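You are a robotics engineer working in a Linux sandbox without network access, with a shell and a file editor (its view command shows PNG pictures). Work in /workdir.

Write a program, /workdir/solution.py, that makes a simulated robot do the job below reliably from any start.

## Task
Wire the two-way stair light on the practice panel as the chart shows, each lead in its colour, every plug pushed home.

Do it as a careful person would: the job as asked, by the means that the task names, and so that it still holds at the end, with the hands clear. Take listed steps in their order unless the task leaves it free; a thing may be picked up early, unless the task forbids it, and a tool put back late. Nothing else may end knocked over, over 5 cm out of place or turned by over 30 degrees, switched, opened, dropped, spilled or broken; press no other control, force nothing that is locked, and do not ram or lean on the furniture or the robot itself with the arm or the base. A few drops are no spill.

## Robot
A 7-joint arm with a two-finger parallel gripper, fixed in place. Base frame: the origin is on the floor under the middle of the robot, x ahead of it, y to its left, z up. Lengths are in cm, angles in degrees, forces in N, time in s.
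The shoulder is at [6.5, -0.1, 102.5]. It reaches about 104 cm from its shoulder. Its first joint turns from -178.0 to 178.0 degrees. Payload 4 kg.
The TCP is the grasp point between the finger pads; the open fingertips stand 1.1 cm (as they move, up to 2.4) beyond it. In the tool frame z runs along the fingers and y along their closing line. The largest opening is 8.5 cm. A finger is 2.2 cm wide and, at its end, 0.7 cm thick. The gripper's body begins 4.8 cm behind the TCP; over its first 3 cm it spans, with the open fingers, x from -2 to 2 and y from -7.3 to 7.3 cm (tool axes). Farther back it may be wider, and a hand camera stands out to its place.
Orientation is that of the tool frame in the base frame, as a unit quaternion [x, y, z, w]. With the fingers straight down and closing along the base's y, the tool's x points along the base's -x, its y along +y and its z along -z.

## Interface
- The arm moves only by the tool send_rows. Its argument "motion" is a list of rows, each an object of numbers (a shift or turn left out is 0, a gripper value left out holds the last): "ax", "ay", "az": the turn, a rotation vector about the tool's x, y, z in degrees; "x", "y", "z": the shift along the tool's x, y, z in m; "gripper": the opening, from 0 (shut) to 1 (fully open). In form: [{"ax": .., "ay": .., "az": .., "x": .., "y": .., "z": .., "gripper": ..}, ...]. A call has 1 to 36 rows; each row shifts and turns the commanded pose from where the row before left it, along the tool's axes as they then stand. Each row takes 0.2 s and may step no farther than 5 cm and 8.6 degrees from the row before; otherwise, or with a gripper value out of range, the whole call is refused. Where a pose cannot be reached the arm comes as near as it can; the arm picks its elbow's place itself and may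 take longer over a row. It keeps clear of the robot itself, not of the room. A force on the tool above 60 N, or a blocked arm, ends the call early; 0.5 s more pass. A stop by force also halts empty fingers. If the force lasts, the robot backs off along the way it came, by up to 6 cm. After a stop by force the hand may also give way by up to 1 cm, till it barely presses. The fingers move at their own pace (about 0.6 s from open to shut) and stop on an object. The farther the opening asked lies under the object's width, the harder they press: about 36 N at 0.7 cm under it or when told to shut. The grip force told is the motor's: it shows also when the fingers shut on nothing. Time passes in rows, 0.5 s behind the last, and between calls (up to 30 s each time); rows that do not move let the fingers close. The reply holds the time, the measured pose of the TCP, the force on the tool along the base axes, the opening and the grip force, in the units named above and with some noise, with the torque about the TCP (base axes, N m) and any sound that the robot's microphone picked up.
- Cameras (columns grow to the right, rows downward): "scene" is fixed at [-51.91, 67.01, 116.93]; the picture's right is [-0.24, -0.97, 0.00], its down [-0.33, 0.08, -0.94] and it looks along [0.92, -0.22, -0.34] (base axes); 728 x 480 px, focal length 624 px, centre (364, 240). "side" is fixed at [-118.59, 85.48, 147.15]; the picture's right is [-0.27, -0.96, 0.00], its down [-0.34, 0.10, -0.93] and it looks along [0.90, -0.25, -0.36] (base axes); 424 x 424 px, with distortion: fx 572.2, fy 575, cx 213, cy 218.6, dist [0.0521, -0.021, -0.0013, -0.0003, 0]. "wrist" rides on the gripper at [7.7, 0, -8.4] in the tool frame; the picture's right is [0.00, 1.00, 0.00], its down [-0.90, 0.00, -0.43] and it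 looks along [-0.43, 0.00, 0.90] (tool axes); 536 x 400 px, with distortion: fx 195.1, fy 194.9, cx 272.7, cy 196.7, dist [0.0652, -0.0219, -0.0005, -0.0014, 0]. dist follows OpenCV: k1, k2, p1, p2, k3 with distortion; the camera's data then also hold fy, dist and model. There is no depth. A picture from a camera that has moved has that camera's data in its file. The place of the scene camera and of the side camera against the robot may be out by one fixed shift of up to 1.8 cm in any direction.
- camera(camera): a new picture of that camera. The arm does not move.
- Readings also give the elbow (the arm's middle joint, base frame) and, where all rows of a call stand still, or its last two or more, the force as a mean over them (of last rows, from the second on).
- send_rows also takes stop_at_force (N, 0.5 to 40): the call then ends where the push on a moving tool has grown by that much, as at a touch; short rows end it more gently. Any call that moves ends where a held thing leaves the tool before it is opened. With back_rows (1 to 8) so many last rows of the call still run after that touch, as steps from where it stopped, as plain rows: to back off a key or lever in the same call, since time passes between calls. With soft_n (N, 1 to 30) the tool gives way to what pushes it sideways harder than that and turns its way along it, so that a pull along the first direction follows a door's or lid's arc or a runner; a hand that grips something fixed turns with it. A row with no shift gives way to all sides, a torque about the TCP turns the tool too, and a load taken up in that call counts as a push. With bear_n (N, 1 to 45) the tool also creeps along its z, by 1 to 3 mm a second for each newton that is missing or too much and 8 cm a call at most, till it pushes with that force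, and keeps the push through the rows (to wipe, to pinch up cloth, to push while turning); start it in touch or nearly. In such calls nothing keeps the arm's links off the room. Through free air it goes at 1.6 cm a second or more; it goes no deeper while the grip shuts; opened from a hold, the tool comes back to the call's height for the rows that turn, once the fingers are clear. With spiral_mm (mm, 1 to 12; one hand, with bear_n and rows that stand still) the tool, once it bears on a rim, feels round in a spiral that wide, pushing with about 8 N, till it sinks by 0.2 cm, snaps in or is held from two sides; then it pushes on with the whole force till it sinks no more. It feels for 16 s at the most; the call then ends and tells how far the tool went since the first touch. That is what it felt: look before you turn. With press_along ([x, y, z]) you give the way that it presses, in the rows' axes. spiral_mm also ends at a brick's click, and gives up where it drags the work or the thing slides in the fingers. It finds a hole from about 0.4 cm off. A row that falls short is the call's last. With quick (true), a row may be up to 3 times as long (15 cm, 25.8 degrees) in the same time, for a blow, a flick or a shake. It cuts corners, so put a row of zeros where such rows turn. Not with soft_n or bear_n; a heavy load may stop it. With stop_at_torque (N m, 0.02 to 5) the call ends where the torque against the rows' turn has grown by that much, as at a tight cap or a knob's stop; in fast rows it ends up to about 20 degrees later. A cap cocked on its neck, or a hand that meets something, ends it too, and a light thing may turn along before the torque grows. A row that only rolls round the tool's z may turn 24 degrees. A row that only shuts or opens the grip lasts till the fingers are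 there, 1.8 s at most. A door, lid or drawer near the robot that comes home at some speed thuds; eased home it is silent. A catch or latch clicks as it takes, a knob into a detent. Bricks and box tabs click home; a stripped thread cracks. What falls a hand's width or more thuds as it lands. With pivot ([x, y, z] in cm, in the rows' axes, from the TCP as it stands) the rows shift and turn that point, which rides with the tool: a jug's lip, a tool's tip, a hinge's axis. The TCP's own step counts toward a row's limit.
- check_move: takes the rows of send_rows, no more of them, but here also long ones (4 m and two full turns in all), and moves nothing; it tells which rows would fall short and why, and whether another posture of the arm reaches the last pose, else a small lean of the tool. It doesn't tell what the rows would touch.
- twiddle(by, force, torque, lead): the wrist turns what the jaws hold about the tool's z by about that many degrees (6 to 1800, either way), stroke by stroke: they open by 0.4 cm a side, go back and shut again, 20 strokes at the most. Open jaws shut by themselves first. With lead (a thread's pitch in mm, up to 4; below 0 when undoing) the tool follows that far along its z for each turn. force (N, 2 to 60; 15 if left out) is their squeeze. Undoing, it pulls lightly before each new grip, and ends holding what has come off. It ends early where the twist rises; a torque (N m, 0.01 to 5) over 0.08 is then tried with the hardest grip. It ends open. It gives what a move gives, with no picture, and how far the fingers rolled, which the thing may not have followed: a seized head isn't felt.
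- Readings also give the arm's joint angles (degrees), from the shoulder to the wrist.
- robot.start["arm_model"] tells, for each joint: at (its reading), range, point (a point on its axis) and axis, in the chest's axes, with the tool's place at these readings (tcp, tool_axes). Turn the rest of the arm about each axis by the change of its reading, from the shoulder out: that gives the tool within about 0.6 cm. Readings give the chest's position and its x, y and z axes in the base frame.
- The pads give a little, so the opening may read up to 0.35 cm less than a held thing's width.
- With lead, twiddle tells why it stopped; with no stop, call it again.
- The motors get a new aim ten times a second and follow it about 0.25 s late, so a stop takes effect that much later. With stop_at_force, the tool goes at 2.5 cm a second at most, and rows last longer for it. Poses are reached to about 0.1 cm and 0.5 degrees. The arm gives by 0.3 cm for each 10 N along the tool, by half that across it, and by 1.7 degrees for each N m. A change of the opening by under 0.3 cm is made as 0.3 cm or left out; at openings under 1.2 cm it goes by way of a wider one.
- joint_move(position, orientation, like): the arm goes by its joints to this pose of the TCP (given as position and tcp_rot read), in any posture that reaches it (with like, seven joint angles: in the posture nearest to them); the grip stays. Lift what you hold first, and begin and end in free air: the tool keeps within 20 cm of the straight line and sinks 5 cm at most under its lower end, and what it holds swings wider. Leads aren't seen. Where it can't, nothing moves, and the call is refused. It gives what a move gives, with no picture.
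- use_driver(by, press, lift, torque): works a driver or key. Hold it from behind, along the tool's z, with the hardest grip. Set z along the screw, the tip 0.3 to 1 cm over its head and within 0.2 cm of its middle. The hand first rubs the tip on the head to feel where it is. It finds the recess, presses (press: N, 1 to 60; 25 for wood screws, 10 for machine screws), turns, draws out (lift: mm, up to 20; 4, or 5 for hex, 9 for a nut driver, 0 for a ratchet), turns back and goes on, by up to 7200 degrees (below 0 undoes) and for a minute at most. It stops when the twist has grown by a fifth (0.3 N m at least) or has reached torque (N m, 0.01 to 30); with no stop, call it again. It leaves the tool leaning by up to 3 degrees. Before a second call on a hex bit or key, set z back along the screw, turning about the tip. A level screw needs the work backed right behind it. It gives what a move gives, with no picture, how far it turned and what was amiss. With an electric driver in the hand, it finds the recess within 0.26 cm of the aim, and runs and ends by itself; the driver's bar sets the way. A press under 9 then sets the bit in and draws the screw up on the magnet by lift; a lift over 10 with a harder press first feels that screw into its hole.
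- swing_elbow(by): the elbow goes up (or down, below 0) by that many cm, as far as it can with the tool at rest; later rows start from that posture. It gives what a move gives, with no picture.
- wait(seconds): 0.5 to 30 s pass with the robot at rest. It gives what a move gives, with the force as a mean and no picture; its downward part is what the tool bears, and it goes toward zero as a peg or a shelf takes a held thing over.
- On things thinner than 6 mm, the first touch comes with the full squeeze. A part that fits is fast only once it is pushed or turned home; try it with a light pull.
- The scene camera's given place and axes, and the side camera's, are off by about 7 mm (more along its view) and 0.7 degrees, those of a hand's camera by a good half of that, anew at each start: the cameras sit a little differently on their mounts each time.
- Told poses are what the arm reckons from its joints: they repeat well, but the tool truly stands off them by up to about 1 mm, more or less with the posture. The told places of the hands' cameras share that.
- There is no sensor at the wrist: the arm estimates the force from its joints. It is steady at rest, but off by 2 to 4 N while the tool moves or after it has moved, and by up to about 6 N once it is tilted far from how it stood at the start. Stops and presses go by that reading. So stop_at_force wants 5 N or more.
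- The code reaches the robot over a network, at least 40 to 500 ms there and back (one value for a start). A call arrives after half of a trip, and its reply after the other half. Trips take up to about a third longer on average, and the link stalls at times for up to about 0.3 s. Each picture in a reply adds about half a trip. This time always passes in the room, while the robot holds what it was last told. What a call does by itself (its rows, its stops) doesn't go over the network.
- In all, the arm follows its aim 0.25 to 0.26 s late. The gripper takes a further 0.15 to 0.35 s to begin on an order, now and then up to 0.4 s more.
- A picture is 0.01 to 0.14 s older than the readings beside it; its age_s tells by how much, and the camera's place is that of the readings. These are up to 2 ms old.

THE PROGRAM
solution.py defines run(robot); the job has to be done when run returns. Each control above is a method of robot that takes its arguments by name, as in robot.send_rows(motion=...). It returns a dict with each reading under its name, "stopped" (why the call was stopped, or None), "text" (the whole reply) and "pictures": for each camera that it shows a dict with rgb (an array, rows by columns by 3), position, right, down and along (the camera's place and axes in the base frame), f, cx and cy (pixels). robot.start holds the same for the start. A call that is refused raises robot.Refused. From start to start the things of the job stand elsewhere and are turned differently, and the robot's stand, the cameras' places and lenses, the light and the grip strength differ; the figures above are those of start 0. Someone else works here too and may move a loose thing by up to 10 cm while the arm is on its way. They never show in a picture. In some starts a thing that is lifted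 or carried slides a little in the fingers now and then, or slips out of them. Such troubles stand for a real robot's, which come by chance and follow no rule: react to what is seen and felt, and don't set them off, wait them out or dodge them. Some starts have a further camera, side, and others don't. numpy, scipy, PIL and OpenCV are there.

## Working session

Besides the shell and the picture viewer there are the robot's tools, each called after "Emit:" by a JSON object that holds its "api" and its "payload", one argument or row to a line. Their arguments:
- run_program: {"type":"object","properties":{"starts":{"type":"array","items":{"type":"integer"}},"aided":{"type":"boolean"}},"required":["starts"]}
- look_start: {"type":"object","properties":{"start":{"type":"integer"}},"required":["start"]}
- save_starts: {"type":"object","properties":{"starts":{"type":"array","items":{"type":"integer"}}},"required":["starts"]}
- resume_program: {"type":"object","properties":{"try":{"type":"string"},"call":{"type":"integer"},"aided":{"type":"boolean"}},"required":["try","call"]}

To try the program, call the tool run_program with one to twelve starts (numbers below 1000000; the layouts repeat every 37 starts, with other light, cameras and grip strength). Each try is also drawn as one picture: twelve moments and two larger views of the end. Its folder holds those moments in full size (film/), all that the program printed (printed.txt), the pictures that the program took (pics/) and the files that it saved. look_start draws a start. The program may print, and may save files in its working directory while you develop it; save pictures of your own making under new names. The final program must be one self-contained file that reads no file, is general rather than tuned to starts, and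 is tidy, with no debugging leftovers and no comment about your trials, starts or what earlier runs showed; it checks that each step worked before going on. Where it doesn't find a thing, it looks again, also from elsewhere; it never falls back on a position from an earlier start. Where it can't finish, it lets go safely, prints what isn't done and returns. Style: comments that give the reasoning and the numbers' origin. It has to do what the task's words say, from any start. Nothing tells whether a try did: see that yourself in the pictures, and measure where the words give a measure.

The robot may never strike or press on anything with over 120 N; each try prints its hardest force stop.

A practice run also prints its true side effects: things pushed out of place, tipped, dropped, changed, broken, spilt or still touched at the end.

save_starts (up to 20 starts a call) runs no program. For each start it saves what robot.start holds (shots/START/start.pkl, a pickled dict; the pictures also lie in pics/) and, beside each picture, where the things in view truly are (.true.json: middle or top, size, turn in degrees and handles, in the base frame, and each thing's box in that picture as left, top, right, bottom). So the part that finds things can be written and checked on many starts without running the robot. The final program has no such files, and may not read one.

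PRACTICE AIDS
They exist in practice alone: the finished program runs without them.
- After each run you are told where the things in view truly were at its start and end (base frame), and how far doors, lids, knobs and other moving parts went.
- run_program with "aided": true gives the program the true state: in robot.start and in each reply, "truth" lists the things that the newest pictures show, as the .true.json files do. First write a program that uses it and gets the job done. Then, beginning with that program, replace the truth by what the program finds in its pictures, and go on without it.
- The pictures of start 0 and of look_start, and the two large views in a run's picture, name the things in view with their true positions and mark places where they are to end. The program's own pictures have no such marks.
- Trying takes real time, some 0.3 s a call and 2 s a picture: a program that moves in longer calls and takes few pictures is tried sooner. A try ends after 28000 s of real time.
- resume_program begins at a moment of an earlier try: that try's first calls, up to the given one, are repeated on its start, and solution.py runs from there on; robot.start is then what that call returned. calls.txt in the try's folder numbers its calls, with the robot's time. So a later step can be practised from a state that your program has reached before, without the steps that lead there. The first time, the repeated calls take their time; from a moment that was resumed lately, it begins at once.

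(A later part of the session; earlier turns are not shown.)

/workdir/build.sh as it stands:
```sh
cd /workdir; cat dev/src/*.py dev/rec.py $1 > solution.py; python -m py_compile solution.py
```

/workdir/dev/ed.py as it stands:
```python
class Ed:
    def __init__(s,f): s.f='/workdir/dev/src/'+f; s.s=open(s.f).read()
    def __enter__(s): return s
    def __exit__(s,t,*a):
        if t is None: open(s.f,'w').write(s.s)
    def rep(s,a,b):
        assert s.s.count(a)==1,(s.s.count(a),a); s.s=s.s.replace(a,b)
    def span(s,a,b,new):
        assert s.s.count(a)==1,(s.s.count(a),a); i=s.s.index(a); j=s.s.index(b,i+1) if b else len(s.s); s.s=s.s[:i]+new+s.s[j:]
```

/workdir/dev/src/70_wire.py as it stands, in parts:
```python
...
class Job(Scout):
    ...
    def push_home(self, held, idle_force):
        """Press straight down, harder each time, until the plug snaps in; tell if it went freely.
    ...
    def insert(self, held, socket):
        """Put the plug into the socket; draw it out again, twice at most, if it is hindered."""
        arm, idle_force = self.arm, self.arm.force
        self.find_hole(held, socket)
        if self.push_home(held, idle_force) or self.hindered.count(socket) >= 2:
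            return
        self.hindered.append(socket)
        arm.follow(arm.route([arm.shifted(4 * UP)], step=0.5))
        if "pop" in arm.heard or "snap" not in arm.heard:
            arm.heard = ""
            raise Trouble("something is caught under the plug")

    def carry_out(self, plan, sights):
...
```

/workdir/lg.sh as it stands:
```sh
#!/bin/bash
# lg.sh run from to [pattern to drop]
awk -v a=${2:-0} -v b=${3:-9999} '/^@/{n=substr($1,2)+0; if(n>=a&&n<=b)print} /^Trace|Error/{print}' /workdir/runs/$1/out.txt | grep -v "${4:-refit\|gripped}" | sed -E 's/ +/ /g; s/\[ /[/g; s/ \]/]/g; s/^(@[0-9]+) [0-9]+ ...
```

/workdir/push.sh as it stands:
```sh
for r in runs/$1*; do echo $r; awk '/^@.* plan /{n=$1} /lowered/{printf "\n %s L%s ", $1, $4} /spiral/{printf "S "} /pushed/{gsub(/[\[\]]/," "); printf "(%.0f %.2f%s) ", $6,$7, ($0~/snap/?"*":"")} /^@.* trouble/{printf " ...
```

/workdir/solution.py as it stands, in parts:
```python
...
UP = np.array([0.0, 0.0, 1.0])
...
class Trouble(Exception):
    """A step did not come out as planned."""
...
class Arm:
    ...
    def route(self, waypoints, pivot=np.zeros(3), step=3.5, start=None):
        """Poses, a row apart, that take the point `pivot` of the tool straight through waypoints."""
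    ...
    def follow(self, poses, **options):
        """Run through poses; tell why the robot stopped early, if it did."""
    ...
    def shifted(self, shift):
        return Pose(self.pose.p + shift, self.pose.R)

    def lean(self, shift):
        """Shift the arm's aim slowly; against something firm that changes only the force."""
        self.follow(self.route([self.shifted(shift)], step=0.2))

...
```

```bash
cd /workdir; cat dev/src/30_view.py dev/src/40_plugs.py
```

```text
# ---------------------------------------------------------------- pictures
class View:
    """One picture with its camera."""

    def __init__(self, picture, tool=None, opening=OPEN):
        self.rgb = picture["rgb"]
        self.focal = np.array([picture["f"], picture.get("fy", picture["f"])])
        self.centre = np.array([picture["cx"], picture["cy"]])
        self.dist = np.array(picture.get("dist", np.zeros(5)), float)
        axes = np.stack([picture["right"], picture["down"], picture["along"]], 1)
        self.told = Pose(np.array(picture["position"], float), Rotation.from_matrix(axes).as_matrix())
        self.p, self.R = self.told
        self.tool, self.opening = tool, opening

    def place(self, mount, origin, axes):
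        """Put the camera in the work frame, with its mount's error (shift, turn) taken out."""
        p, R = self.told
        self.p = (p + R @ mount[:3] - origin) @ axes
        self.R = axes.T @ R @ Rotation.from_rotvec(mount[3:], degrees=True).as_matrix()
        return self

    def project(self, points):
        local = (points - self.p) @ self.R
        depth = np.maximum(local[..., 2], 1e-3)
        x, y = local[..., 0] / depth, local[..., 1] / depth
        k1, k2, p1, p2, _ = self.dist
        r2 = np.minimum(x * x + y * y, 3.2)    # the lens formula folds back beyond the corners
        gain = 1 + r2 * (k1 + k2 * r2)
        xy = np.clip(x * y, -2, 2)
        u = x * gain + 2 * p1 * xy + p2 * (r2 + 2 * np.minimum(x * x, r2))
        v = y * gain + 2 * p2 * xy + p1 * (r2 + 2 * np.minimum(y * y, r2))
        return np.stack([u, v], -1) * self.focal + self.centre

    def rays(self, pixels):
        flat = cv2.undistortPoints(((pixels - self.centre) / self.focal).reshape(-1, 1, 2),
                                   np.eye(3), self.dist).reshape(-1, 2)
        return unit(np.c_[flat, np.ones(len(flat))]) @ self.R.T

    def sample(self, image, points, outside=0.0):
        """The image's values where points show."""
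        uv = np.clip(self.project(points), -9, 9999).astype(np.float32).reshape(-1, 2)
        padded = np.pad(uv, ((0, -len(uv) % 1024), (0, 0))).reshape(-1, 1024, 2)
        values = cv2.remap(image, padded, None, cv2.INTER_LINEAR, borderValue=outside)
        return values.reshape(-1, *image.shape[2:])[:len(uv)].reshape(
            points.shape[:-1] + image.shape[2:])


def coloured_spots(view):
    """Middles and colours of the compact red, yellow and green spots in a picture."""
    image = cv2.GaussianBlur(view.rgb.astype(np.float32), (0, 0), 0.7)
    light = image.sum(2)
    white = np.median(image[light >= np.percentile(light, 97)], 0)
    r, g, b = (image / white).transpose(2, 0, 1)
    masks = {"red": (r - np.maximum(g, b) > 0.25 * r + 0.05) & (g - b < 0.4 * (r - b)),
             "yellow": (g - b > 0.22 * g + 0.04) & (r > 0.9 * g) & (g - b > 0.4 * (r - b)),
             "green": g - np.maximum(r, b) > 0.12 * g + 0.02}
    pixels, colours = [], []
    for colour, mask in masks.items():
        mask = cv2.morphologyEx(mask.astype(np.uint8), cv2.MORPH_CLOSE, np.ones((3, 3)))
        _, _, stats, middles = cv2.connectedComponentsWithStats(mask)
        for (_, _, width, height, area), middle in zip(stats[1:], middles[1:]):
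            if 6 <= area < 900 and area > 0.4 * width * height:
                pixels.append(middle)
                colours.append(colour)
    return np.array(pixels).reshape(-1, 2), np.array(colours)


Match = namedtuple("Match", "score origin heading sockets pixels")
FOUND = 7         # a match counts from this many of the 12 coloured sockets on


def match_panel(view):
    """Find the socket grid in one picture (base frame).

    Seen on any level plane under the camera the grid keeps its shape, and its scale tells the
    panel's height. The chart's copy of it leans, so it is distorted and does not match.
    """
    best = Match(0, None, None, None, None)
    pixels, colours = coloured_spots(view)
    if len(pixels) < 6:
        return best
    rays = view.rays(pixels)
    below = rays[:, 2] < -0.1
    pixels, colours, rays = pixels[below], colours[below], rays[below]
    spots = (rays[:, 0] + 1j * rays[:, 1]) / -rays[:, 2]
    grid = GRID[:, 0] + 1j * GRID[:, 1]
    same = GRID_COLOURS[:, None] == colours
    for a, b in itertools.combinations(range(len(grid)), 2):
        i, j = np.nonzero(same[a][:, None] & same[b] & ~np.eye(len(spots), dtype=bool))
        if abs(grid[a] - grid[b]) < 8 or not len(i):
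            continue
        scale = (grid[b] - grid[a]) / (spots[j] - spots[i])
        seen = grid[a] + scale[:, None] * (spots - spots[i][:, None])
        miss = np.where(same, abs(seen[:, None] - grid[:, None]), 9)
        at_table_height = abs(view.p[2] - abs(scale) - 80) < 35
        scores = np.exp(-(miss.min(2) / 0.7) ** 2).sum(1) * at_table_height
        k = scores.argmax()
        if scores[k] > best.score:
            offset = (spots[i[k]] - grid[a] / scale[k]) * abs(scale[k])
            found = miss[k].min(1) < 0.7
            best = Match(scores[k], view.p + [offset.real, offset.imag, -abs(scale[k])],
                         -np.degrees(np.angle(scale[k])), np.nonzero(found)[0],
                         pixels[miss[k].argmin(1)[found]])
    return best


def disc_middles(view):
    """Indices and exact pixels of the sockets whose discs show whole, from their rims."""
    darkest = cv2.GaussianBlur(view.rgb.min(2).astype(np.float32), (0, 0), 0.6)
    spokes = np.array([level(a) for a in np.arange(0, 360, 10)])
    radii = np.linspace(0.55, 1.55, 34)
    model = np.c_[np.ones(len(spokes)), spokes[:, :2]]
    indices, middles = [], []
    for index, middle in enumerate(GRID.copy()):
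        for _ in range(3):
            values = view.sample(darkest, middle + spokes[:, None] * radii[:, None])
            rise = np.gradient(values, axis=1)
            near = abs(np.arange(len(radii)) - rise.argmax(1)[:, None]) < 7
            weight = np.maximum(rise - rise.max(1, keepdims=True) / 2, 0) * near + 1e-9
            rim = weight @ radii / weight.sum(1)
            trust = np.ones(len(spokes))
            for _ in range(5):
                fit = np.linalg.lstsq(model * trust[:, None], rim * trust, rcond=None)[0]
                miss = abs(model @ fit - rim)
                trust = 1 / (1 + (miss / 0.05) ** 2)
            middle[:2] += np.clip(fit[1:], -0.4, 0.4)
        contrast = np.median(values[:, -6] - values[:, 3]) / (np.median(values[:, -6]) + 1)
        if abs(fit[0] - DISC) < 0.08 and np.mean(miss < 0.06) > 0.75 and contrast > 0.3:
            indices.append(index)
            middles.append(middle)
    return np.array(indices, int), view.project(np.array(middles).reshape(-1, 3))


def calibrate(views, origin, heading):
    """Fit the hand camera's mount error and the panel's place to the sockets in all views.

    Gives None if too few views show them, or if they disagree by over half a pixel.
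    """
    def settle(x):
        for view in views:
            view.place(x[:6], x[6:9], turn("Z", x[9]))

    def misses(x, seen):
        settle(x)
        # The mount is told to be off by some 4 mm and 0.4 degrees.
        return np.concatenate([(view.project(GRID[which]) - pixels).ravel()
                               for view, (which, pixels) in zip(views, seen) if len(which)]
                              + [x[:6] * 0.3])

    matches = [match_panel(view.place(np.zeros(6), np.zeros(3), np.eye(3))) for view in views]
    seen = [(m.sockets, m.pixels) if m.score >= FOUND else ([], []) for m in matches]
    x = np.r_[np.zeros(6), origin, heading]
    for _ in range(3):
        if sum(len(which) > 5 for which, _ in seen) < 3:
            return None
        x = least_squares(misses, x, args=(seen,), loss="soft_l1", f_scale=0.4).x
        error = np.median(abs(misses(x, seen)))
        seen = [disc_middles(view) for view in views]
    return (x[:6], x[6:9], x[9]) if error < 0.5 else None


def chart_pose(x, y, heading):
    """The middle of the chart's foot, and its axes: to the right, up the sheet, out of it."""
    return Pose(np.array([x, y, TABLE]), turn("ZX", [heading, 90 - CHART_LEAN]))


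def find_chart(views):
    """Slide and turn the chart behind the panel till its coloured dots fall on their colours."""
    places = np.mgrid[-24:24:0.7, 8:36:0.7].reshape(2, -1).T
    feet = np.c_[places, np.full(len(places), TABLE)]
    headings = np.arange(-36, 37, 2)
    scores = np.zeros((len(headings), len(places)))
    for view in views:
        r, g, b = cv2.GaussianBlur(view.rgb.astype(np.float32), (0, 0), 1.5).transpose(2, 0, 1)
        for colour, tint in (("red", r - g), ("yellow", g - b), ("green", 2 * (g - r))):
            tint = np.clip(tint / (r + g + b + 30), 0, 0.15)
            dots = CHART_DOTS[GRID_COLOURS == colour]
            for score, heading in zip(scores, headings):
                offsets = dots @ chart_pose(0, 0, heading).R[:, :2].T
                score += view.sample(tint, feet + offsets[:, None]).sum(0)
    i, j = np.unravel_index(scores.argmax(), scores.shape)
    return chart_pose(*places[j], headings[i])


def chart_distance(chart, points):
    """Distance from the chart, taken as solid behind its sheet to cover its prop."""
    half, height = CHART_SIZE[0] / 2, CHART_SIZE[1]
    return box_distance((points - chart.p) @ chart.R, [-half, -8, -14], [half, height, 0])


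def solid_distance(points):
    """Distance from the table and the panel."""
    return np.minimum(points[..., 2] - TABLE, box_distance(points, *PANEL))


def fitting_distance(points):
    return np.min(np.linalg.norm(points[..., None, :] - FITTINGS[:, :3], axis=-1) - FITTINGS[:, 3], -1)


# ---------------------------------------------------------------- plugs and cords
Plug = namedtuple("Plug", "colour p axis quality")     # axis points toward the pin


class Sight(View):
    """A placed picture of the hand camera, sorted into the leads' four colours.

    For each colour, `share` is how much of a pixel it covers, `known` is 0 where the picture
    cannot tell (own fingers, a like-coloured background, a lead of another colour in the way)
    and `inside` is the signed distance, in pixels, from the colour's outline.
    """

    def analyse(self, chart):
        height, width = self.rgb.shape[:2]
        columns, rows = np.meshgrid(np.arange(width, dtype=float), np.arange(height, dtype=float))
        rays = self.rays(np.c_[columns.ravel(), rows.ravel()]).reshape(height, width, 3)
        self.pixel_rays = rays.astype(np.float32)
        # The fingertips begin at row 216, and the linkages fall away to both sides.
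        clear = rows < 212 + 0.6 * np.maximum(abs(columns - self.centre[0]) - 50, 0)

        slabs = (PANEL[:, None, None] - self.p) / np.where(rays == 0, 1e-9, rays)
        enter, leave = slabs.min(0).max(-1), slabs.max(0).min(-1)
        on_panel = (enter < leave) & (enter > 0)
        to_table = (TABLE - self.p[2]) / np.minimum(rays[..., 2], -1e-3)
        self.range = np.where(on_panel, enter, to_table).astype(np.float32)
        hit = self.p + rays * self.range[..., None]
        on_top = on_panel & (hit[..., 2] > -0.02)
        eye, slopes = (self.p - chart.p) @ chart.R, rays @ chart.R
        sheet = eye - slopes * eye[2] / np.minimum(slopes[..., 2:], -1e-3)
        on_chart = ~on_panel & (abs(sheet[..., 0]) < CHART_SIZE[0] / 2) & (sheet[..., 1] > 0)
        clear &= ~on_chart
        self.reach = self.range * clear
        on_table = ~on_panel & (abs(hit[..., 0]) < 48) & (abs(hit[..., 1] + 3) < 16)

        # Exposure and cast change, so colours count against the table's grey; the panel's
        # white is 1.75 times that.
        image = cv2.GaussianBlur(self.rgb.astype(np.float32), (0, 0), 0.6)
        plain = np.concatenate([image[on_table & clear], image[on_top & clear] / [1.75, 1.75, 1.63]])
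        image /= np.median(plain if len(plain) > 500 else image[clear], 0).astype(np.float32)
        r, g, b = image.transpose(2, 0, 1)
        # Against that grey, (r - g, g - b) is (0.89, 0.03) for red, (0.26, 0.94) for yellow and
        # (-0.5, 0.4) for green. Each mix below is 1 for its colour and 0 for the other two.
        u, v = r - g, g - b - 0.1 * on_top.astype(np.float32)
        strength = {"red": (u - 0.28 * abs(v)) / 0.88,
                    "yellow": np.minimum(v / 0.94, (v + 0.8 * u) / 1.15),
                    "green": np.minimum(0.28 * v - u, 3 * v + 0.2) / 0.61}
        self.share = {}
        for colour, value in strength.items():
            # Weighing the colour against the background's grey that is left makes shade drop out.
            value = np.maximum(value - 0.1, 0)
            grey = np.maximum(image.min(2) - 0.4 * value - 0.03, 0.02) / np.where(on_top, 1.6, 1.0)
            self.share[colour] = np.clip((value / (value + grey) - 0.15) / 0.65, 0, 1, dtype=np.float32)
        coloured = np.maximum.reduce(list(self.share.values()))
        # Brass is a faint yellow, (0.15, 0.25).
        # So are the fringes of yellow and, beside red, of green.
        fringe = cv2.dilate(np.maximum(strength["yellow"], strength["green"] + 0.2), np.ones((5, 5)))
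        self.brass = (np.clip(np.minimum(v / 0.15 - 0.2, u / 0.05 + 0.3), 0, 1)
                      * np.clip((0.75 - fringe) / 0.25, 0, 1))
        # Black plastic is 0.35 of the grey, shadows are 0.55 or more. The closing fills the
        # glint on a plug's upper face.
        around = cv2.morphologyEx(image.min(2), cv2.MORPH_CLOSE, np.ones((25, 25)))
        limit = 0.75 * np.clip(around, 0.8, np.where(on_top, 1.6, 1.0)).astype(np.float32)
        black = np.clip((limit - image.max(2)) / (limit - 0.4), 0, 1)
        self.share["black"] = cv2.morphologyEx(
            black * np.clip(1 - 3 * coloured, 0, 1), cv2.MORPH_CLOSE,
            cv2.getStructuringElement(cv2.MORPH_ELLIPSE, (5, 5)))

        gaps = np.linalg.norm(hit[on_top][:, None, :2] - GRID[:, :2], axis=-1)
        discs = {}
        for colour in COLOURS:
            discs[colour] = np.zeros_like(on_top)
            discs[colour][on_top] = gaps[:, GRID_COLOURS == colour].min(1, initial=9) < DISC + 0.25
        # Dark by themselves: the panel's sides, its row of fittings, and the floor.
        dark = (on_panel & (~on_top | (hit[..., 1] > 5.8))) | (around < 0.6)
        discs["black"] |= cv2.dilate(dark.astype(np.uint8), np.ones((5, 5))) > 0
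        leads = {c: cv2.dilate(((self.share[c] > 0.5) & ~discs[c]).astype(np.uint8), np.ones((3, 3)))
                 for c in COLOURS}
        self.known, self.inside = {}, {}
        for colour, share in self.share.items():
            hidden = np.any([leads[c] for c in COLOURS if c != colour], 0) & (share < 0.5)
            known = clear & ~discs[colour] & ~hidden
            mask = ((share > 0.33) | ~known).astype(np.uint8)    # blur makes cords faint
            inward = cv2.distanceTransform(mask, cv2.DIST_L2, 3)
            outward = cv2.distanceTransform(1 - (mask & known), cv2.DIST_L2, 3)
            self.known[colour] = known.astype(np.float32)
            self.inside[colour] = np.where(mask & known, inward - 0.8, 0.2 - outward)
        return self

    def shows(self, points):
        """Whether points lie in the picture, in front of the fingers, the panel and the table."""
        return np.linalg.norm(points - self.p, axis=-1) < self.sample(self.reach, points) + 0.5

    def depth_in(self, colour, points):
        """How deep (cm) points lie in the colour's outline, and whether the picture can tell."""
        distance = np.linalg.norm(points - self.p, axis=-1)
        inside, known, reach = np.moveaxis(self.sample(
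            np.dstack([self.inside[colour], self.known[colour], self.range]), points), -1, 0)
        return inside * distance / self.focal[0], (known > 0.5) & (distance < reach + 0.5)


def depths(sights, colour, points):
    return map(np.array, zip(*(sight.depth_in(colour, points) for sight in sights)))


def carve(sights, colour, low, high):
    """Cells of 0.4 cm that show in this colour from all sides, and how thick the thing is there."""
    cells = np.mgrid[tuple(slice(a, b, 1.6) for a, b in zip(low, high))].reshape(3, -1).T
    halves = np.array(list(itertools.product((-0.25, 0.25), repeat=3)))
    for size in (1.6, 0.8, 0.4):
        if size < 1.6:
            cells = (cells[:, None] + 2 * size * halves).reshape(-1, 3)
        cells = cells[(box_distance(cells, *PANEL) > 0.2 - size / 2) & (cells[:, 2] > TABLE)]
        if not len(cells):
            return cells, np.zeros(0), np.zeros(0, int)
        depth, known = depths(sights, colour, cells)
        agree = np.sum(known & (depth > 0.1 - 0.8 * size), 0)
        # One of many views may be blocked by something unforeseen, such as the lamp.
        keep = (agree >= 2) & (known.sum(0) - agree <= agree // 3)
        cells, depth, known, agree = cells[keep], depth[:, keep], known[:, keep], agree[keep]
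    thickness = np.sum(known * np.clip(depth, -0.1, 0.6), 0) / (known.sum(0) + 0.3)
    return cells, thickness, np.where(known.sum(0) == agree, agree, 0)


def lumps(cells, thickness, views, colour):
    """Carved cells, merged into lumps of 0.8 cm: x, y, z, weight and the colour's number."""
    # Two views alone leave ghosts where their rays cross; those count for less.
    weight = np.where(thickness > 0.3, 0.06, 0.03) * np.interp(views, [0, 2, 3], [0.2, 0.25, 1])
    lump = np.unique(np.floor(cells / 0.8), axis=0, return_inverse=True)[1].ravel()
    total = np.bincount(lump, weight)
    middles = np.array([np.bincount(lump, weight * c) for c in cells.T]).T / total[:, None]
    return np.c_[middles, total, np.full(len(total), COLOURS.index(colour))][total > 0.02]


def ways_along(cord, start, ends):
    """The lengths of the ways through a cord's cells from one point to others; 99 for none."""
    nodes = cKDTree(np.concatenate([[start], ends, np.unique(np.round(cord / 0.6), axis=0) * 0.6]))
    graph = nodes.sparse_distance_matrix(nodes, 4.0, output_type="coo_matrix")
    graph.data += 4 * np.maximum(graph.data - 1.1, 0)         # gaps in the cord cost extra
    return np.minimum(dijkstra(graph, indices=0)[1:1 + len(ends)], 99)


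class Outline:
    """The pixels round one place in all sights, to lay a plug's outline over."""

    # From, to and radius of body, sleeve, the cord's first straight stretch, and pin, as they
    # look through the lens: blur rounds the body's front and fills the step behind it.
    PARTS = ((-2.0, 1.1, BODY_R), (-3.0, -2.0, 0.45), (-4.0, -3.0, 0.25), (1.1, TIP, 0.2))

    def __init__(self, sights, colour, place):
        self.colour, parts = colour, []
        # A yellow cord, blurred, looks like brass, so yellow plugs go by their shape alone.
        self.pin = 0.0 if colour == "yellow" else 0.7
        for index, sight in enumerate(sights):
            distance = np.linalg.norm(place - sight.p)
            size = distance / sight.focal[0]
            near = sight.pixel_rays @ unit(place - sight.p).astype(np.float32) > np.cos(5 / distance)
            near &= (sight.known[colour] > 0) & (sight.range > distance - 2.5)
            # Only pixels on or beside the plug can steer the fit; the rest are thinned out.
            close = (sight.inside[colour] * size > -0.5) | (sight.brass > 0.2)
            sparse = np.zeros_like(near)
            sparse[::2, ::2] = True
            near &= close | sparse
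            n = near.sum()
            parts.append((sight.pixel_rays[near], np.tile(sight.p, (n, 1)),
                          np.c_[sight.share[colour][near], sight.brass[near]], np.full(n, size),
                          np.where(close[near], size, 2 * size), np.full(n, index)))
        self.rays, self.eyes, self.shown, self.size, self.side, self.sight = map(
            np.concatenate, zip(*parts))
        self.eyes -= self.rays * np.sum((self.eyes - place) * self.rays, 1, keepdims=True)
        self.moments = np.cross(self.eyes, self.rays)

    def beyond(self, p, axis):
        """How far each pixel's ray passes outside the plastic and outside the pin."""
        sine = self.rays @ axis
        cosine = np.sqrt(np.maximum(1 - sine * sine, 1e-6))
        across = abs(self.moments @ axis - self.rays @ np.cross(axis, p)) / cosine
        offset = self.eyes - p
        along = (offset @ axis - sine * np.einsum("ij,ij->i", offset, self.rays)) / cosine
        flat, gaps = np.maximum(abs(sine), 0.15), []
        for rear, front, radius in self.PARTS:
            # A cylinder shows as a band with half an ellipse at each end.
            past = abs(along - (rear + front) / 2 * cosine) - (front - rear) / 2 * cosine
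            x = np.maximum(past, 0) / flat
            rim = np.sqrt(x * x + across * across) + 1e-9
            end = (rim - radius) * rim / np.sqrt((x / flat) ** 2 + across * across + 1e-12)
            gaps.append(np.where(past > 0, end, np.maximum(across - radius, past - radius * flat)))
        return np.min(gaps[:3], 0), gaps[3]

    def cover(self, p, axis):
        plastic, pin = (0.5 - 0.5 * np.tanh(gap / self.size) for gap in self.beyond(p, axis))
        return np.c_[plastic, self.pin * pin * (1 - plastic)]

    def gain(self, p, axis):
        """The area that the plug explains, less the area it wrongly claims."""
        cover = self.cover(p, axis)
        return self.side ** 2 @ (cover * (2 * self.shown - cover)) @ [1, 3]

    def fit(self, p, axis, rounds=14, height=None):
        sideways = np.linalg.svd(axis[None])[2][1:]

        def plug(x):
            return p + x[:3], unit(axis + x[3:] @ sideways / 2)

        def misses(x):
            at, toward = plug(x - 1)
            flat = [] if height is None else [20 * (at[2] - height), 40 * toward[2]]
            return np.r_[((self.cover(at, toward) - self.shown) * self.side[:, None]).ravel(),
                         5 * sunk(at, toward), 0.03 * (x - 1), flat]

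        return plug(least_squares(misses, np.ones(5), diff_step=0.01, max_nfev=rounds, xtol=2e-3).x - 1)

    def settle(self, p, axis):
        """Fit closely; a plug that may as well lie flat on the table or the panel does so."""
        free = self.fit(p, axis)
        height = LYING + (TABLE if free[0][2] < -1 else 0)
        if abs(free[0][2] - height) < 0.6 and abs(free[1][2]) < 0.3:
            flat = self.fit(*free, height=height)
            if self.gain(*flat) > 0.94 * self.gain(*free):
                return flat
        return free

    def judge(self, p, axis, others=()):
        """A plug fills its outline in at least two views, has a pin, and is bare round about.

        Pixels that other plugs explain do not count: rays to two real plugs also cross in the air.
        """
        cover, area = self.cover(p, axis), self.side ** 2
        for other in others:
            if np.linalg.norm(other.p - p) < 15:
                area = area * (np.minimum(*self.beyond(other.p, other.axis)) > 0.15)
        if np.sum(np.bincount(self.sight, area * cover[:, 0] * self.shown[:, 0], 1) > 1.3) < 2:
            return Plug(self.colour, p, axis, 0.0)
        filled, pin = (area @ (cover * self.shown) + [0, 0.05]) / (area @ cover ** 2 + [0, 0.1])
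        margin = area * (abs(self.beyond(p, axis)[0] - 0.5) < 0.2)
        spill = margin @ self.shown[:, 0] / (margin.sum() + 1e-9)
        return Plug(self.colour, p, axis, min(filled, 1) - spill + 0.4 * min(pin, 0.6) - 0.24)


def sunk(p, axis):
    """How deep a plug's tip, body and sleeve would lie in the table or the panel."""
    points = p[..., None, :] + axis[..., None, :] * np.array([TIP, FRONT, REAR, SLEEVE])[:, None]
    radius = np.array([0.1, 0.6, 0.6, 0.3]) * np.linalg.norm(axis[..., None, :2], axis=-1)
    depth = np.maximum(radius - solid_distance(points), 0)
    # A pin may stand in a socket.
    over = np.linalg.norm(points[..., 0, None, :2] - GRID[:, :2], axis=-1).min(-1) < 0.6
    depth[..., 0] *= ~over
    return depth


def sphere(n):
    """n directions, evenly spread (the sunflower pattern)."""
    z = np.linspace(-1, 1, n)
    around = np.arange(n) * np.pi * (3 - np.sqrt(5))
    return np.c_[np.sqrt(1 - z * z)[:, None] * np.c_[np.cos(around), np.sin(around)], z]


def plug_at(sights, colour, place):
    """The pixels round a thick spot, and the plug (middle, axis) that best explains them."""
    axes = sphere(400)
    steps = np.arange(-4.8, 4.9, 0.4)
    depth, known = depths(sights, colour, place + axes[:, None] * steps[:, None])
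    scores, shifts = [], np.arange(-1.2, 1.7, 0.4)
    for shift in shifts:
        s = steps - shift
        # Thick along the body, thin along the cord, and nothing beyond the pin.
        want = np.interp(s, [REAR - 0.3, REAR + 0.6, FRONT - 0.6, FRONT], [0.25, 0.6, 0.6, 0.0])
        fits = np.where(s < FRONT, np.minimum(depth - want, 0), 0.4 * np.minimum(-depth, 0))
        fits = np.where(known, np.maximum(fits, -0.6), -0.1) * (abs(s + 0.3) < 3.6)
        scores.append(fits.sum((0, 2)) - 3 * np.maximum(
            sunk(place + shift * axes, axes).max(1) - 0.3, 0) * len(sights))
    scores = np.array(scores)
    outline, guesses = Outline(sights, colour, place), []
    for _ in range(3):
        i, j = np.unravel_index(scores.argmax(), scores.shape)
        guesses.append(outline.fit(place + shifts[i] * axes[j], axes[j], 7))
        scores[:, axes @ axes[j] > 0.75] = -1e9
    p, axis = max(guesses, key=lambda guess: outline.gain(*guess))
    both_ways = (p, axis), outline.fit(p + (FRONT + REAR) * axis, -axis, 7)
    return outline, outline.settle(*max(both_ways, key=lambda guess: outline.gain(*guess)))


def along_plug(plug, stations):
    return plug.p + np.multiply.outer(stations, plug.axis)


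def missing(sights, plug):
    """Whether two sights or more, and no fewer than see it, look straight through a plug."""
    depth, known = depths(sights, plug.colour, along_plug(plug, np.linspace(-1.5, 0.3, 7)))
    seen, through = (np.sum(known & test, 1) > 3 for test in (depth > 0.15, depth < 0))
    return through.sum() >= max(2, seen.sum())


def find_plugs(sights, colour, cells, thickness, fixed=()):
    """All plugs of a colour among carved cells, but for those known to be fixed in sockets."""
    body = np.linspace(REAR, FRONT, 7)

    def away_from(plug, points, gap):
        return np.linalg.norm(points[:, None] - along_plug(plug, body), axis=-1).min(1) > gap

    spots = cells[np.argsort(-thickness)][:np.sum(thickness > 0.3)]
    spots = spots[(solid_distance(spots) > 0.3) & (fitting_distance(spots) > 0.3)]
    for plug in fixed:
        spots = spots[away_from(plug, spots, 1.1)]
    guesses = []
    while len(spots) and len(guesses) < 20:
        outline, pose = plug_at(sights, colour, spots[0])
        spots = spots[np.linalg.norm(spots - spots[0], axis=1) > 1.3]
        guesses.append((outline, pose))
        plug = outline.judge(*pose)
        if plug.quality > 0.8:
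            spots = spots[away_from(plug, spots, 1.4)]
    plugs = list(fixed)
    for outline, pose in sorted(guesses, key=lambda guess: -guess[0].gain(*guess[1])):
        plug = outline.judge(*pose, plugs)
        if plug.quality > 0.55 and all(away_from(other, plug.p[None], 0.9)[0] for other in plugs):
            plugs.append(plug)
    return plugs[len(fixed):]
```

```bash
cd /workdir; bash push.sh 013 | head -70; bash push.sh 012 | head -30
```

```text
runs/013_start10

 @337 L0.58 S (10 1.12) (16 1.21) (22 1.41) (24 1.74) (34 1.84) (42 1.88) TROUBLE something caught under
runs/013_start11

 @293 L0.51 S (12 1.07) (20 1.15) (24 1.20) (33 1.21) (38 1.22) (35 1.67*) 
 @356 L0.69 S (12 1.31) (18 1.62*) TROUBLE the did notTROUBLE the did notTROUBLE the did not
 @483 L0.63 S (15 1.17) (21 1.17) (29 1.18) (33 1.17) (40 1.18) (31 1.78*) 
runs/013_start12

runs/013_start13

 @220 L0.57 S (14 1.03) (20 1.05) (25 1.06) (30 1.31) (34 1.48) (40 1.85) TROUBLE the did not
 @251 L0.68 S (14 0.91) (18 1.02) (24 1.21) (30 1.28) (34 1.56) (41 1.74) (47 1.76) (46 1.75) TROUBLE something caught under
 @287 L0.86 (8 1.26) (13 1.71) (26 1.77) (31 1.81) (37 1.83) (44 1.87) TROUBLE something caught under
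 @319 L0.61 S (12 1.57) (19 1.60) (26 1.69) (28 1.96) TROUBLE the did not
runs/013_start15
TROUBLE the did not
runs/013_start16

 @123 L-0.16 S 
 @126 L-0.01 S 
 @129 L0.04 S (13 0.45) (19 0.46) (26 0.43) (30 0.49) (32 0.90) (29 1.96) TROUBLE the did not
 @160 L0.84 (3 1.55) (12 1.92) TROUBLE the did not
 @326 L-0.04 S 
 @329 L0.26 S 
 @332 L0.33 S (12 0.71) (21 0.72) (25 0.85) (30 0.96) (33 1.19) (28 2.16) TROUBLE the did not
 @369 L1.01 (8 1.30) (18 1.43) (25 1.43) (22 2.14) TROUBLE the did not
 @562 L0.43 S (11 0.92) (18 1.02) (21 1.41) (23 1.96) TROUBLE the did not
 @653 L0.80 (7 1.28) (16 1.50) (17 1.95) TROUBLE the did not
runs/013_start4

 @128 L0.51 S (12 0.99) (20 0.99) (25 0.99) (27 1.31) (34 1.71) (42 1.73) (48 1.77) (49 1.77) TROUBLE something caught under
 @810 L0.83 (5 1.22) (11 1.79*) TROUBLE the did notTROUBLE the did notTROUBLE the did not
 @908 L0.09 S 
 @911 L0.30 S 
 @914 L0.32 S (14 0.67) (20 0.66) (26 0.71) (29 0.96) (28 1.53) (36 2.16) TROUBLE the did not
 @946 L0.91 (8 1.26) (19 1.33) (26 1.34) (31 1.35) (36 1.39) (35 2.02) TROUBLE the did not
runs/013_start5

 @98 L0.53 S (11 1.01) (19 1.02) (25 1.02) (29 1.03) (37 1.05) (35 1.60*) 
 @242 L-0.18 S 
 @342 L0.16 S (14 1.04) (20 1.04) (26 1.04) (32 1.04) (37 1.05) (32 1.78*) 
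 @375 L0.10 S (12 0.66) (21 0.72) (26 0.74) (30 0.77) (25 1.74) (42 1.79) (46 1.83) (47 1.85) TROUBLE something caught under
 @423 L0.24 S (15 0.63) (20 0.63) (27 0.65) (32 0.66) (39 0.65) (46 0.61) (35 1.38) (40 2.04) TROUBLE the did not
 @457 L0.93 (4 1.54) (12 1.95) TROUBLE the did not
runs/013_start7

 @240 L0.70 S (15 1.05) (15 1.43*) TROUBLE the did not
 @467 L-0.31 S 
 @470 L0.24 S (12 0.60) (23 0.60) (26 0.59) (32 0.59) (29 1.20) (34 1.80) (47 1.80) (46 1.80) TROUBLE something caught under
 @729 L-0.62 S 
 @732 L0.35 S (15 0.49) (15 0.49) (28 0.57) (27 0.60) (20 1.69) (22 1.69) (40 2.11*) 
runs/013_start8

 @152 L0.66 S (13 1.30) (12 1.71*) TROUBLE there no wayTROUBLE there no wayTROUBLE there no wayTROUBLE there no wayTROUBLE there no wayTROUBLE there no wayTROUBLE there no wayTROUBLE there n
runs/012_start0

 @357 L0.51 S (11 0.98) (18 1.10) (22 1.28) (30 1.38) (38 1.44) (42 1.48) (47 1.61*) 
runs/012_start1

 @133 L0.68 S 
 @360 L0.03 S (11 0.49) (19 0.49) (24 0.51) (31 0.53) (34 0.70) (25 2.04) TROUBLE the did not
runs/012_start14

 @291 L0.59 S 
 @449 L-0.04 S 
 @452 L0.09 S 
runs/012_start2

 @80 L-0.14 S 
 @83 L-0.05 S 
 @200 L0.05 S (11 0.94) (17 1.01) (24 1.10) (30 1.10) (37 1.10) (34 1.63*) 
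runs/012_start20

 @103 L0.06 S (6 0.88) (16 0.86) (23 0.86) (30 0.87) (35 0.89) (41 0.91) (36 1.79*) 
 @311 L0.64 S 
 @341 L0.54 S (12 1.06) (19 1.14) (25 1.16) (32 1.13) (37 1.16) (35 1.82*) 
 @436 L0.75 (8 1.03) (10 1.51*) TROUBLE the did not
runs/012_start3

 @92 L-0.04 S 
 @95 L0.40 S 
 @290 L0.66 S 
```

```bash
cd /workdir; ls runs/012_start0 | head -60; sh lg.sh 012_start0 335 375; ls runs/018_start12 | head -30
```

```text
calls.txt
film
film.png
look040.pkl
look052.pkl
look081.pkl
look112.pkl
look135.pkl
look166.pkl
look203.pkl
look225.pkl
look256.pkl
look289.pkl
look320.pkl
look343.pkl
look383.pkl
look408.pkl
look435.pkl
look458.pkl
look481.pkl
look519.pkl
look544.pkl
look567.pkl
look597.pkl
look623.pkl
look658.pkl
out.txt
pics
printed.txt
rec.pkl
solution.py
@343 found [switch B 1] [3.88 -14.75 -2.18] [y[-16.9 -11.2 -3.3][0.88 0.47 0] q0.92 | y[6.1 -10.5 -3.3][0.24 0.97 0] q0.86 | y[-15.3 -14.8 -3.3][0.88 0.47 0] q0.89]
@343 gaps [0]
@343 plan c8.0 y[6.1 -10.5 -3.3][0.24 0.97 0] q0.86 a64 d0.5 m0 pick[-104 0 -26] -> switch B 1 [8.5 -1.9 4.8] [120 0 64] n5
@357 lowered 0.51 [1.49 1.06 7.4]
@358 spiral [0.03 0.08 -0.95] stopped in row 10: it sank and bears again, or is held from two sides
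@359 pushed [-0.14 0.71 11.2] 0.98 
@360 pushed [0.35 0.07 18.2] 1.10 
@361 pushed [0.71 0.14 22.1] 1.28 
@362 pushed [0.14 1.84 29.9] 1.38 
@363 pushed [-1.06 2.9 37.5] 1.44 
@364 pushed [0 0.57 41.5] 1.48 
@365 pushed [0.85 -0.43 46.7] 1.61 heard: snap
calls.txt
film
film.png
look037.pkl
look073.pkl
look094.pkl
look119.pkl
look153.pkl
look186.pkl
look205.pkl
look238.pkl
look260.pkl
look298.pkl
out.txt
pics
printed.txt
rec.pkl
solution.py
```

```bash
cd /workdir/dev; cat > /tmp/p.py <<'EOF'
from ed import Ed
with Ed('70_wire.py') as e:
    e.rep('''        arm.follow(arm.route([arm.shifted(4 * UP)], step=0.5))
        if "pop" in arm.heard or "snap" not in arm.heard:
            arm.heard = ""
            raise Trouble("something is caught under the plug")
''','''        arm.lean(4 * UP)
        if "pop" in arm.heard or "snap" not in arm.heard:
            arm.heard = ""
            raise Trouble("something is caught under the plug")
        if arm.opening > 1.0 and not arm.reading["stopped"]:
            # It is latched and does not come: make good what the pull has loosened.
            arm.lean(-4 * UP)
            self.push_home(held, idle_force)
''')
EOF
cp /tmp/p.py p_tmp.py; python p_tmp.py; rm p_tmp.py; cd ..; sh build.sh; tail -5 solution.py
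```

```text
_run=run
def run(robot):
    REC[0]=Rec(robot)
    try: _run(REC[0])
    except Exception: P(traceback.format_exc()); print('CRASH')
```

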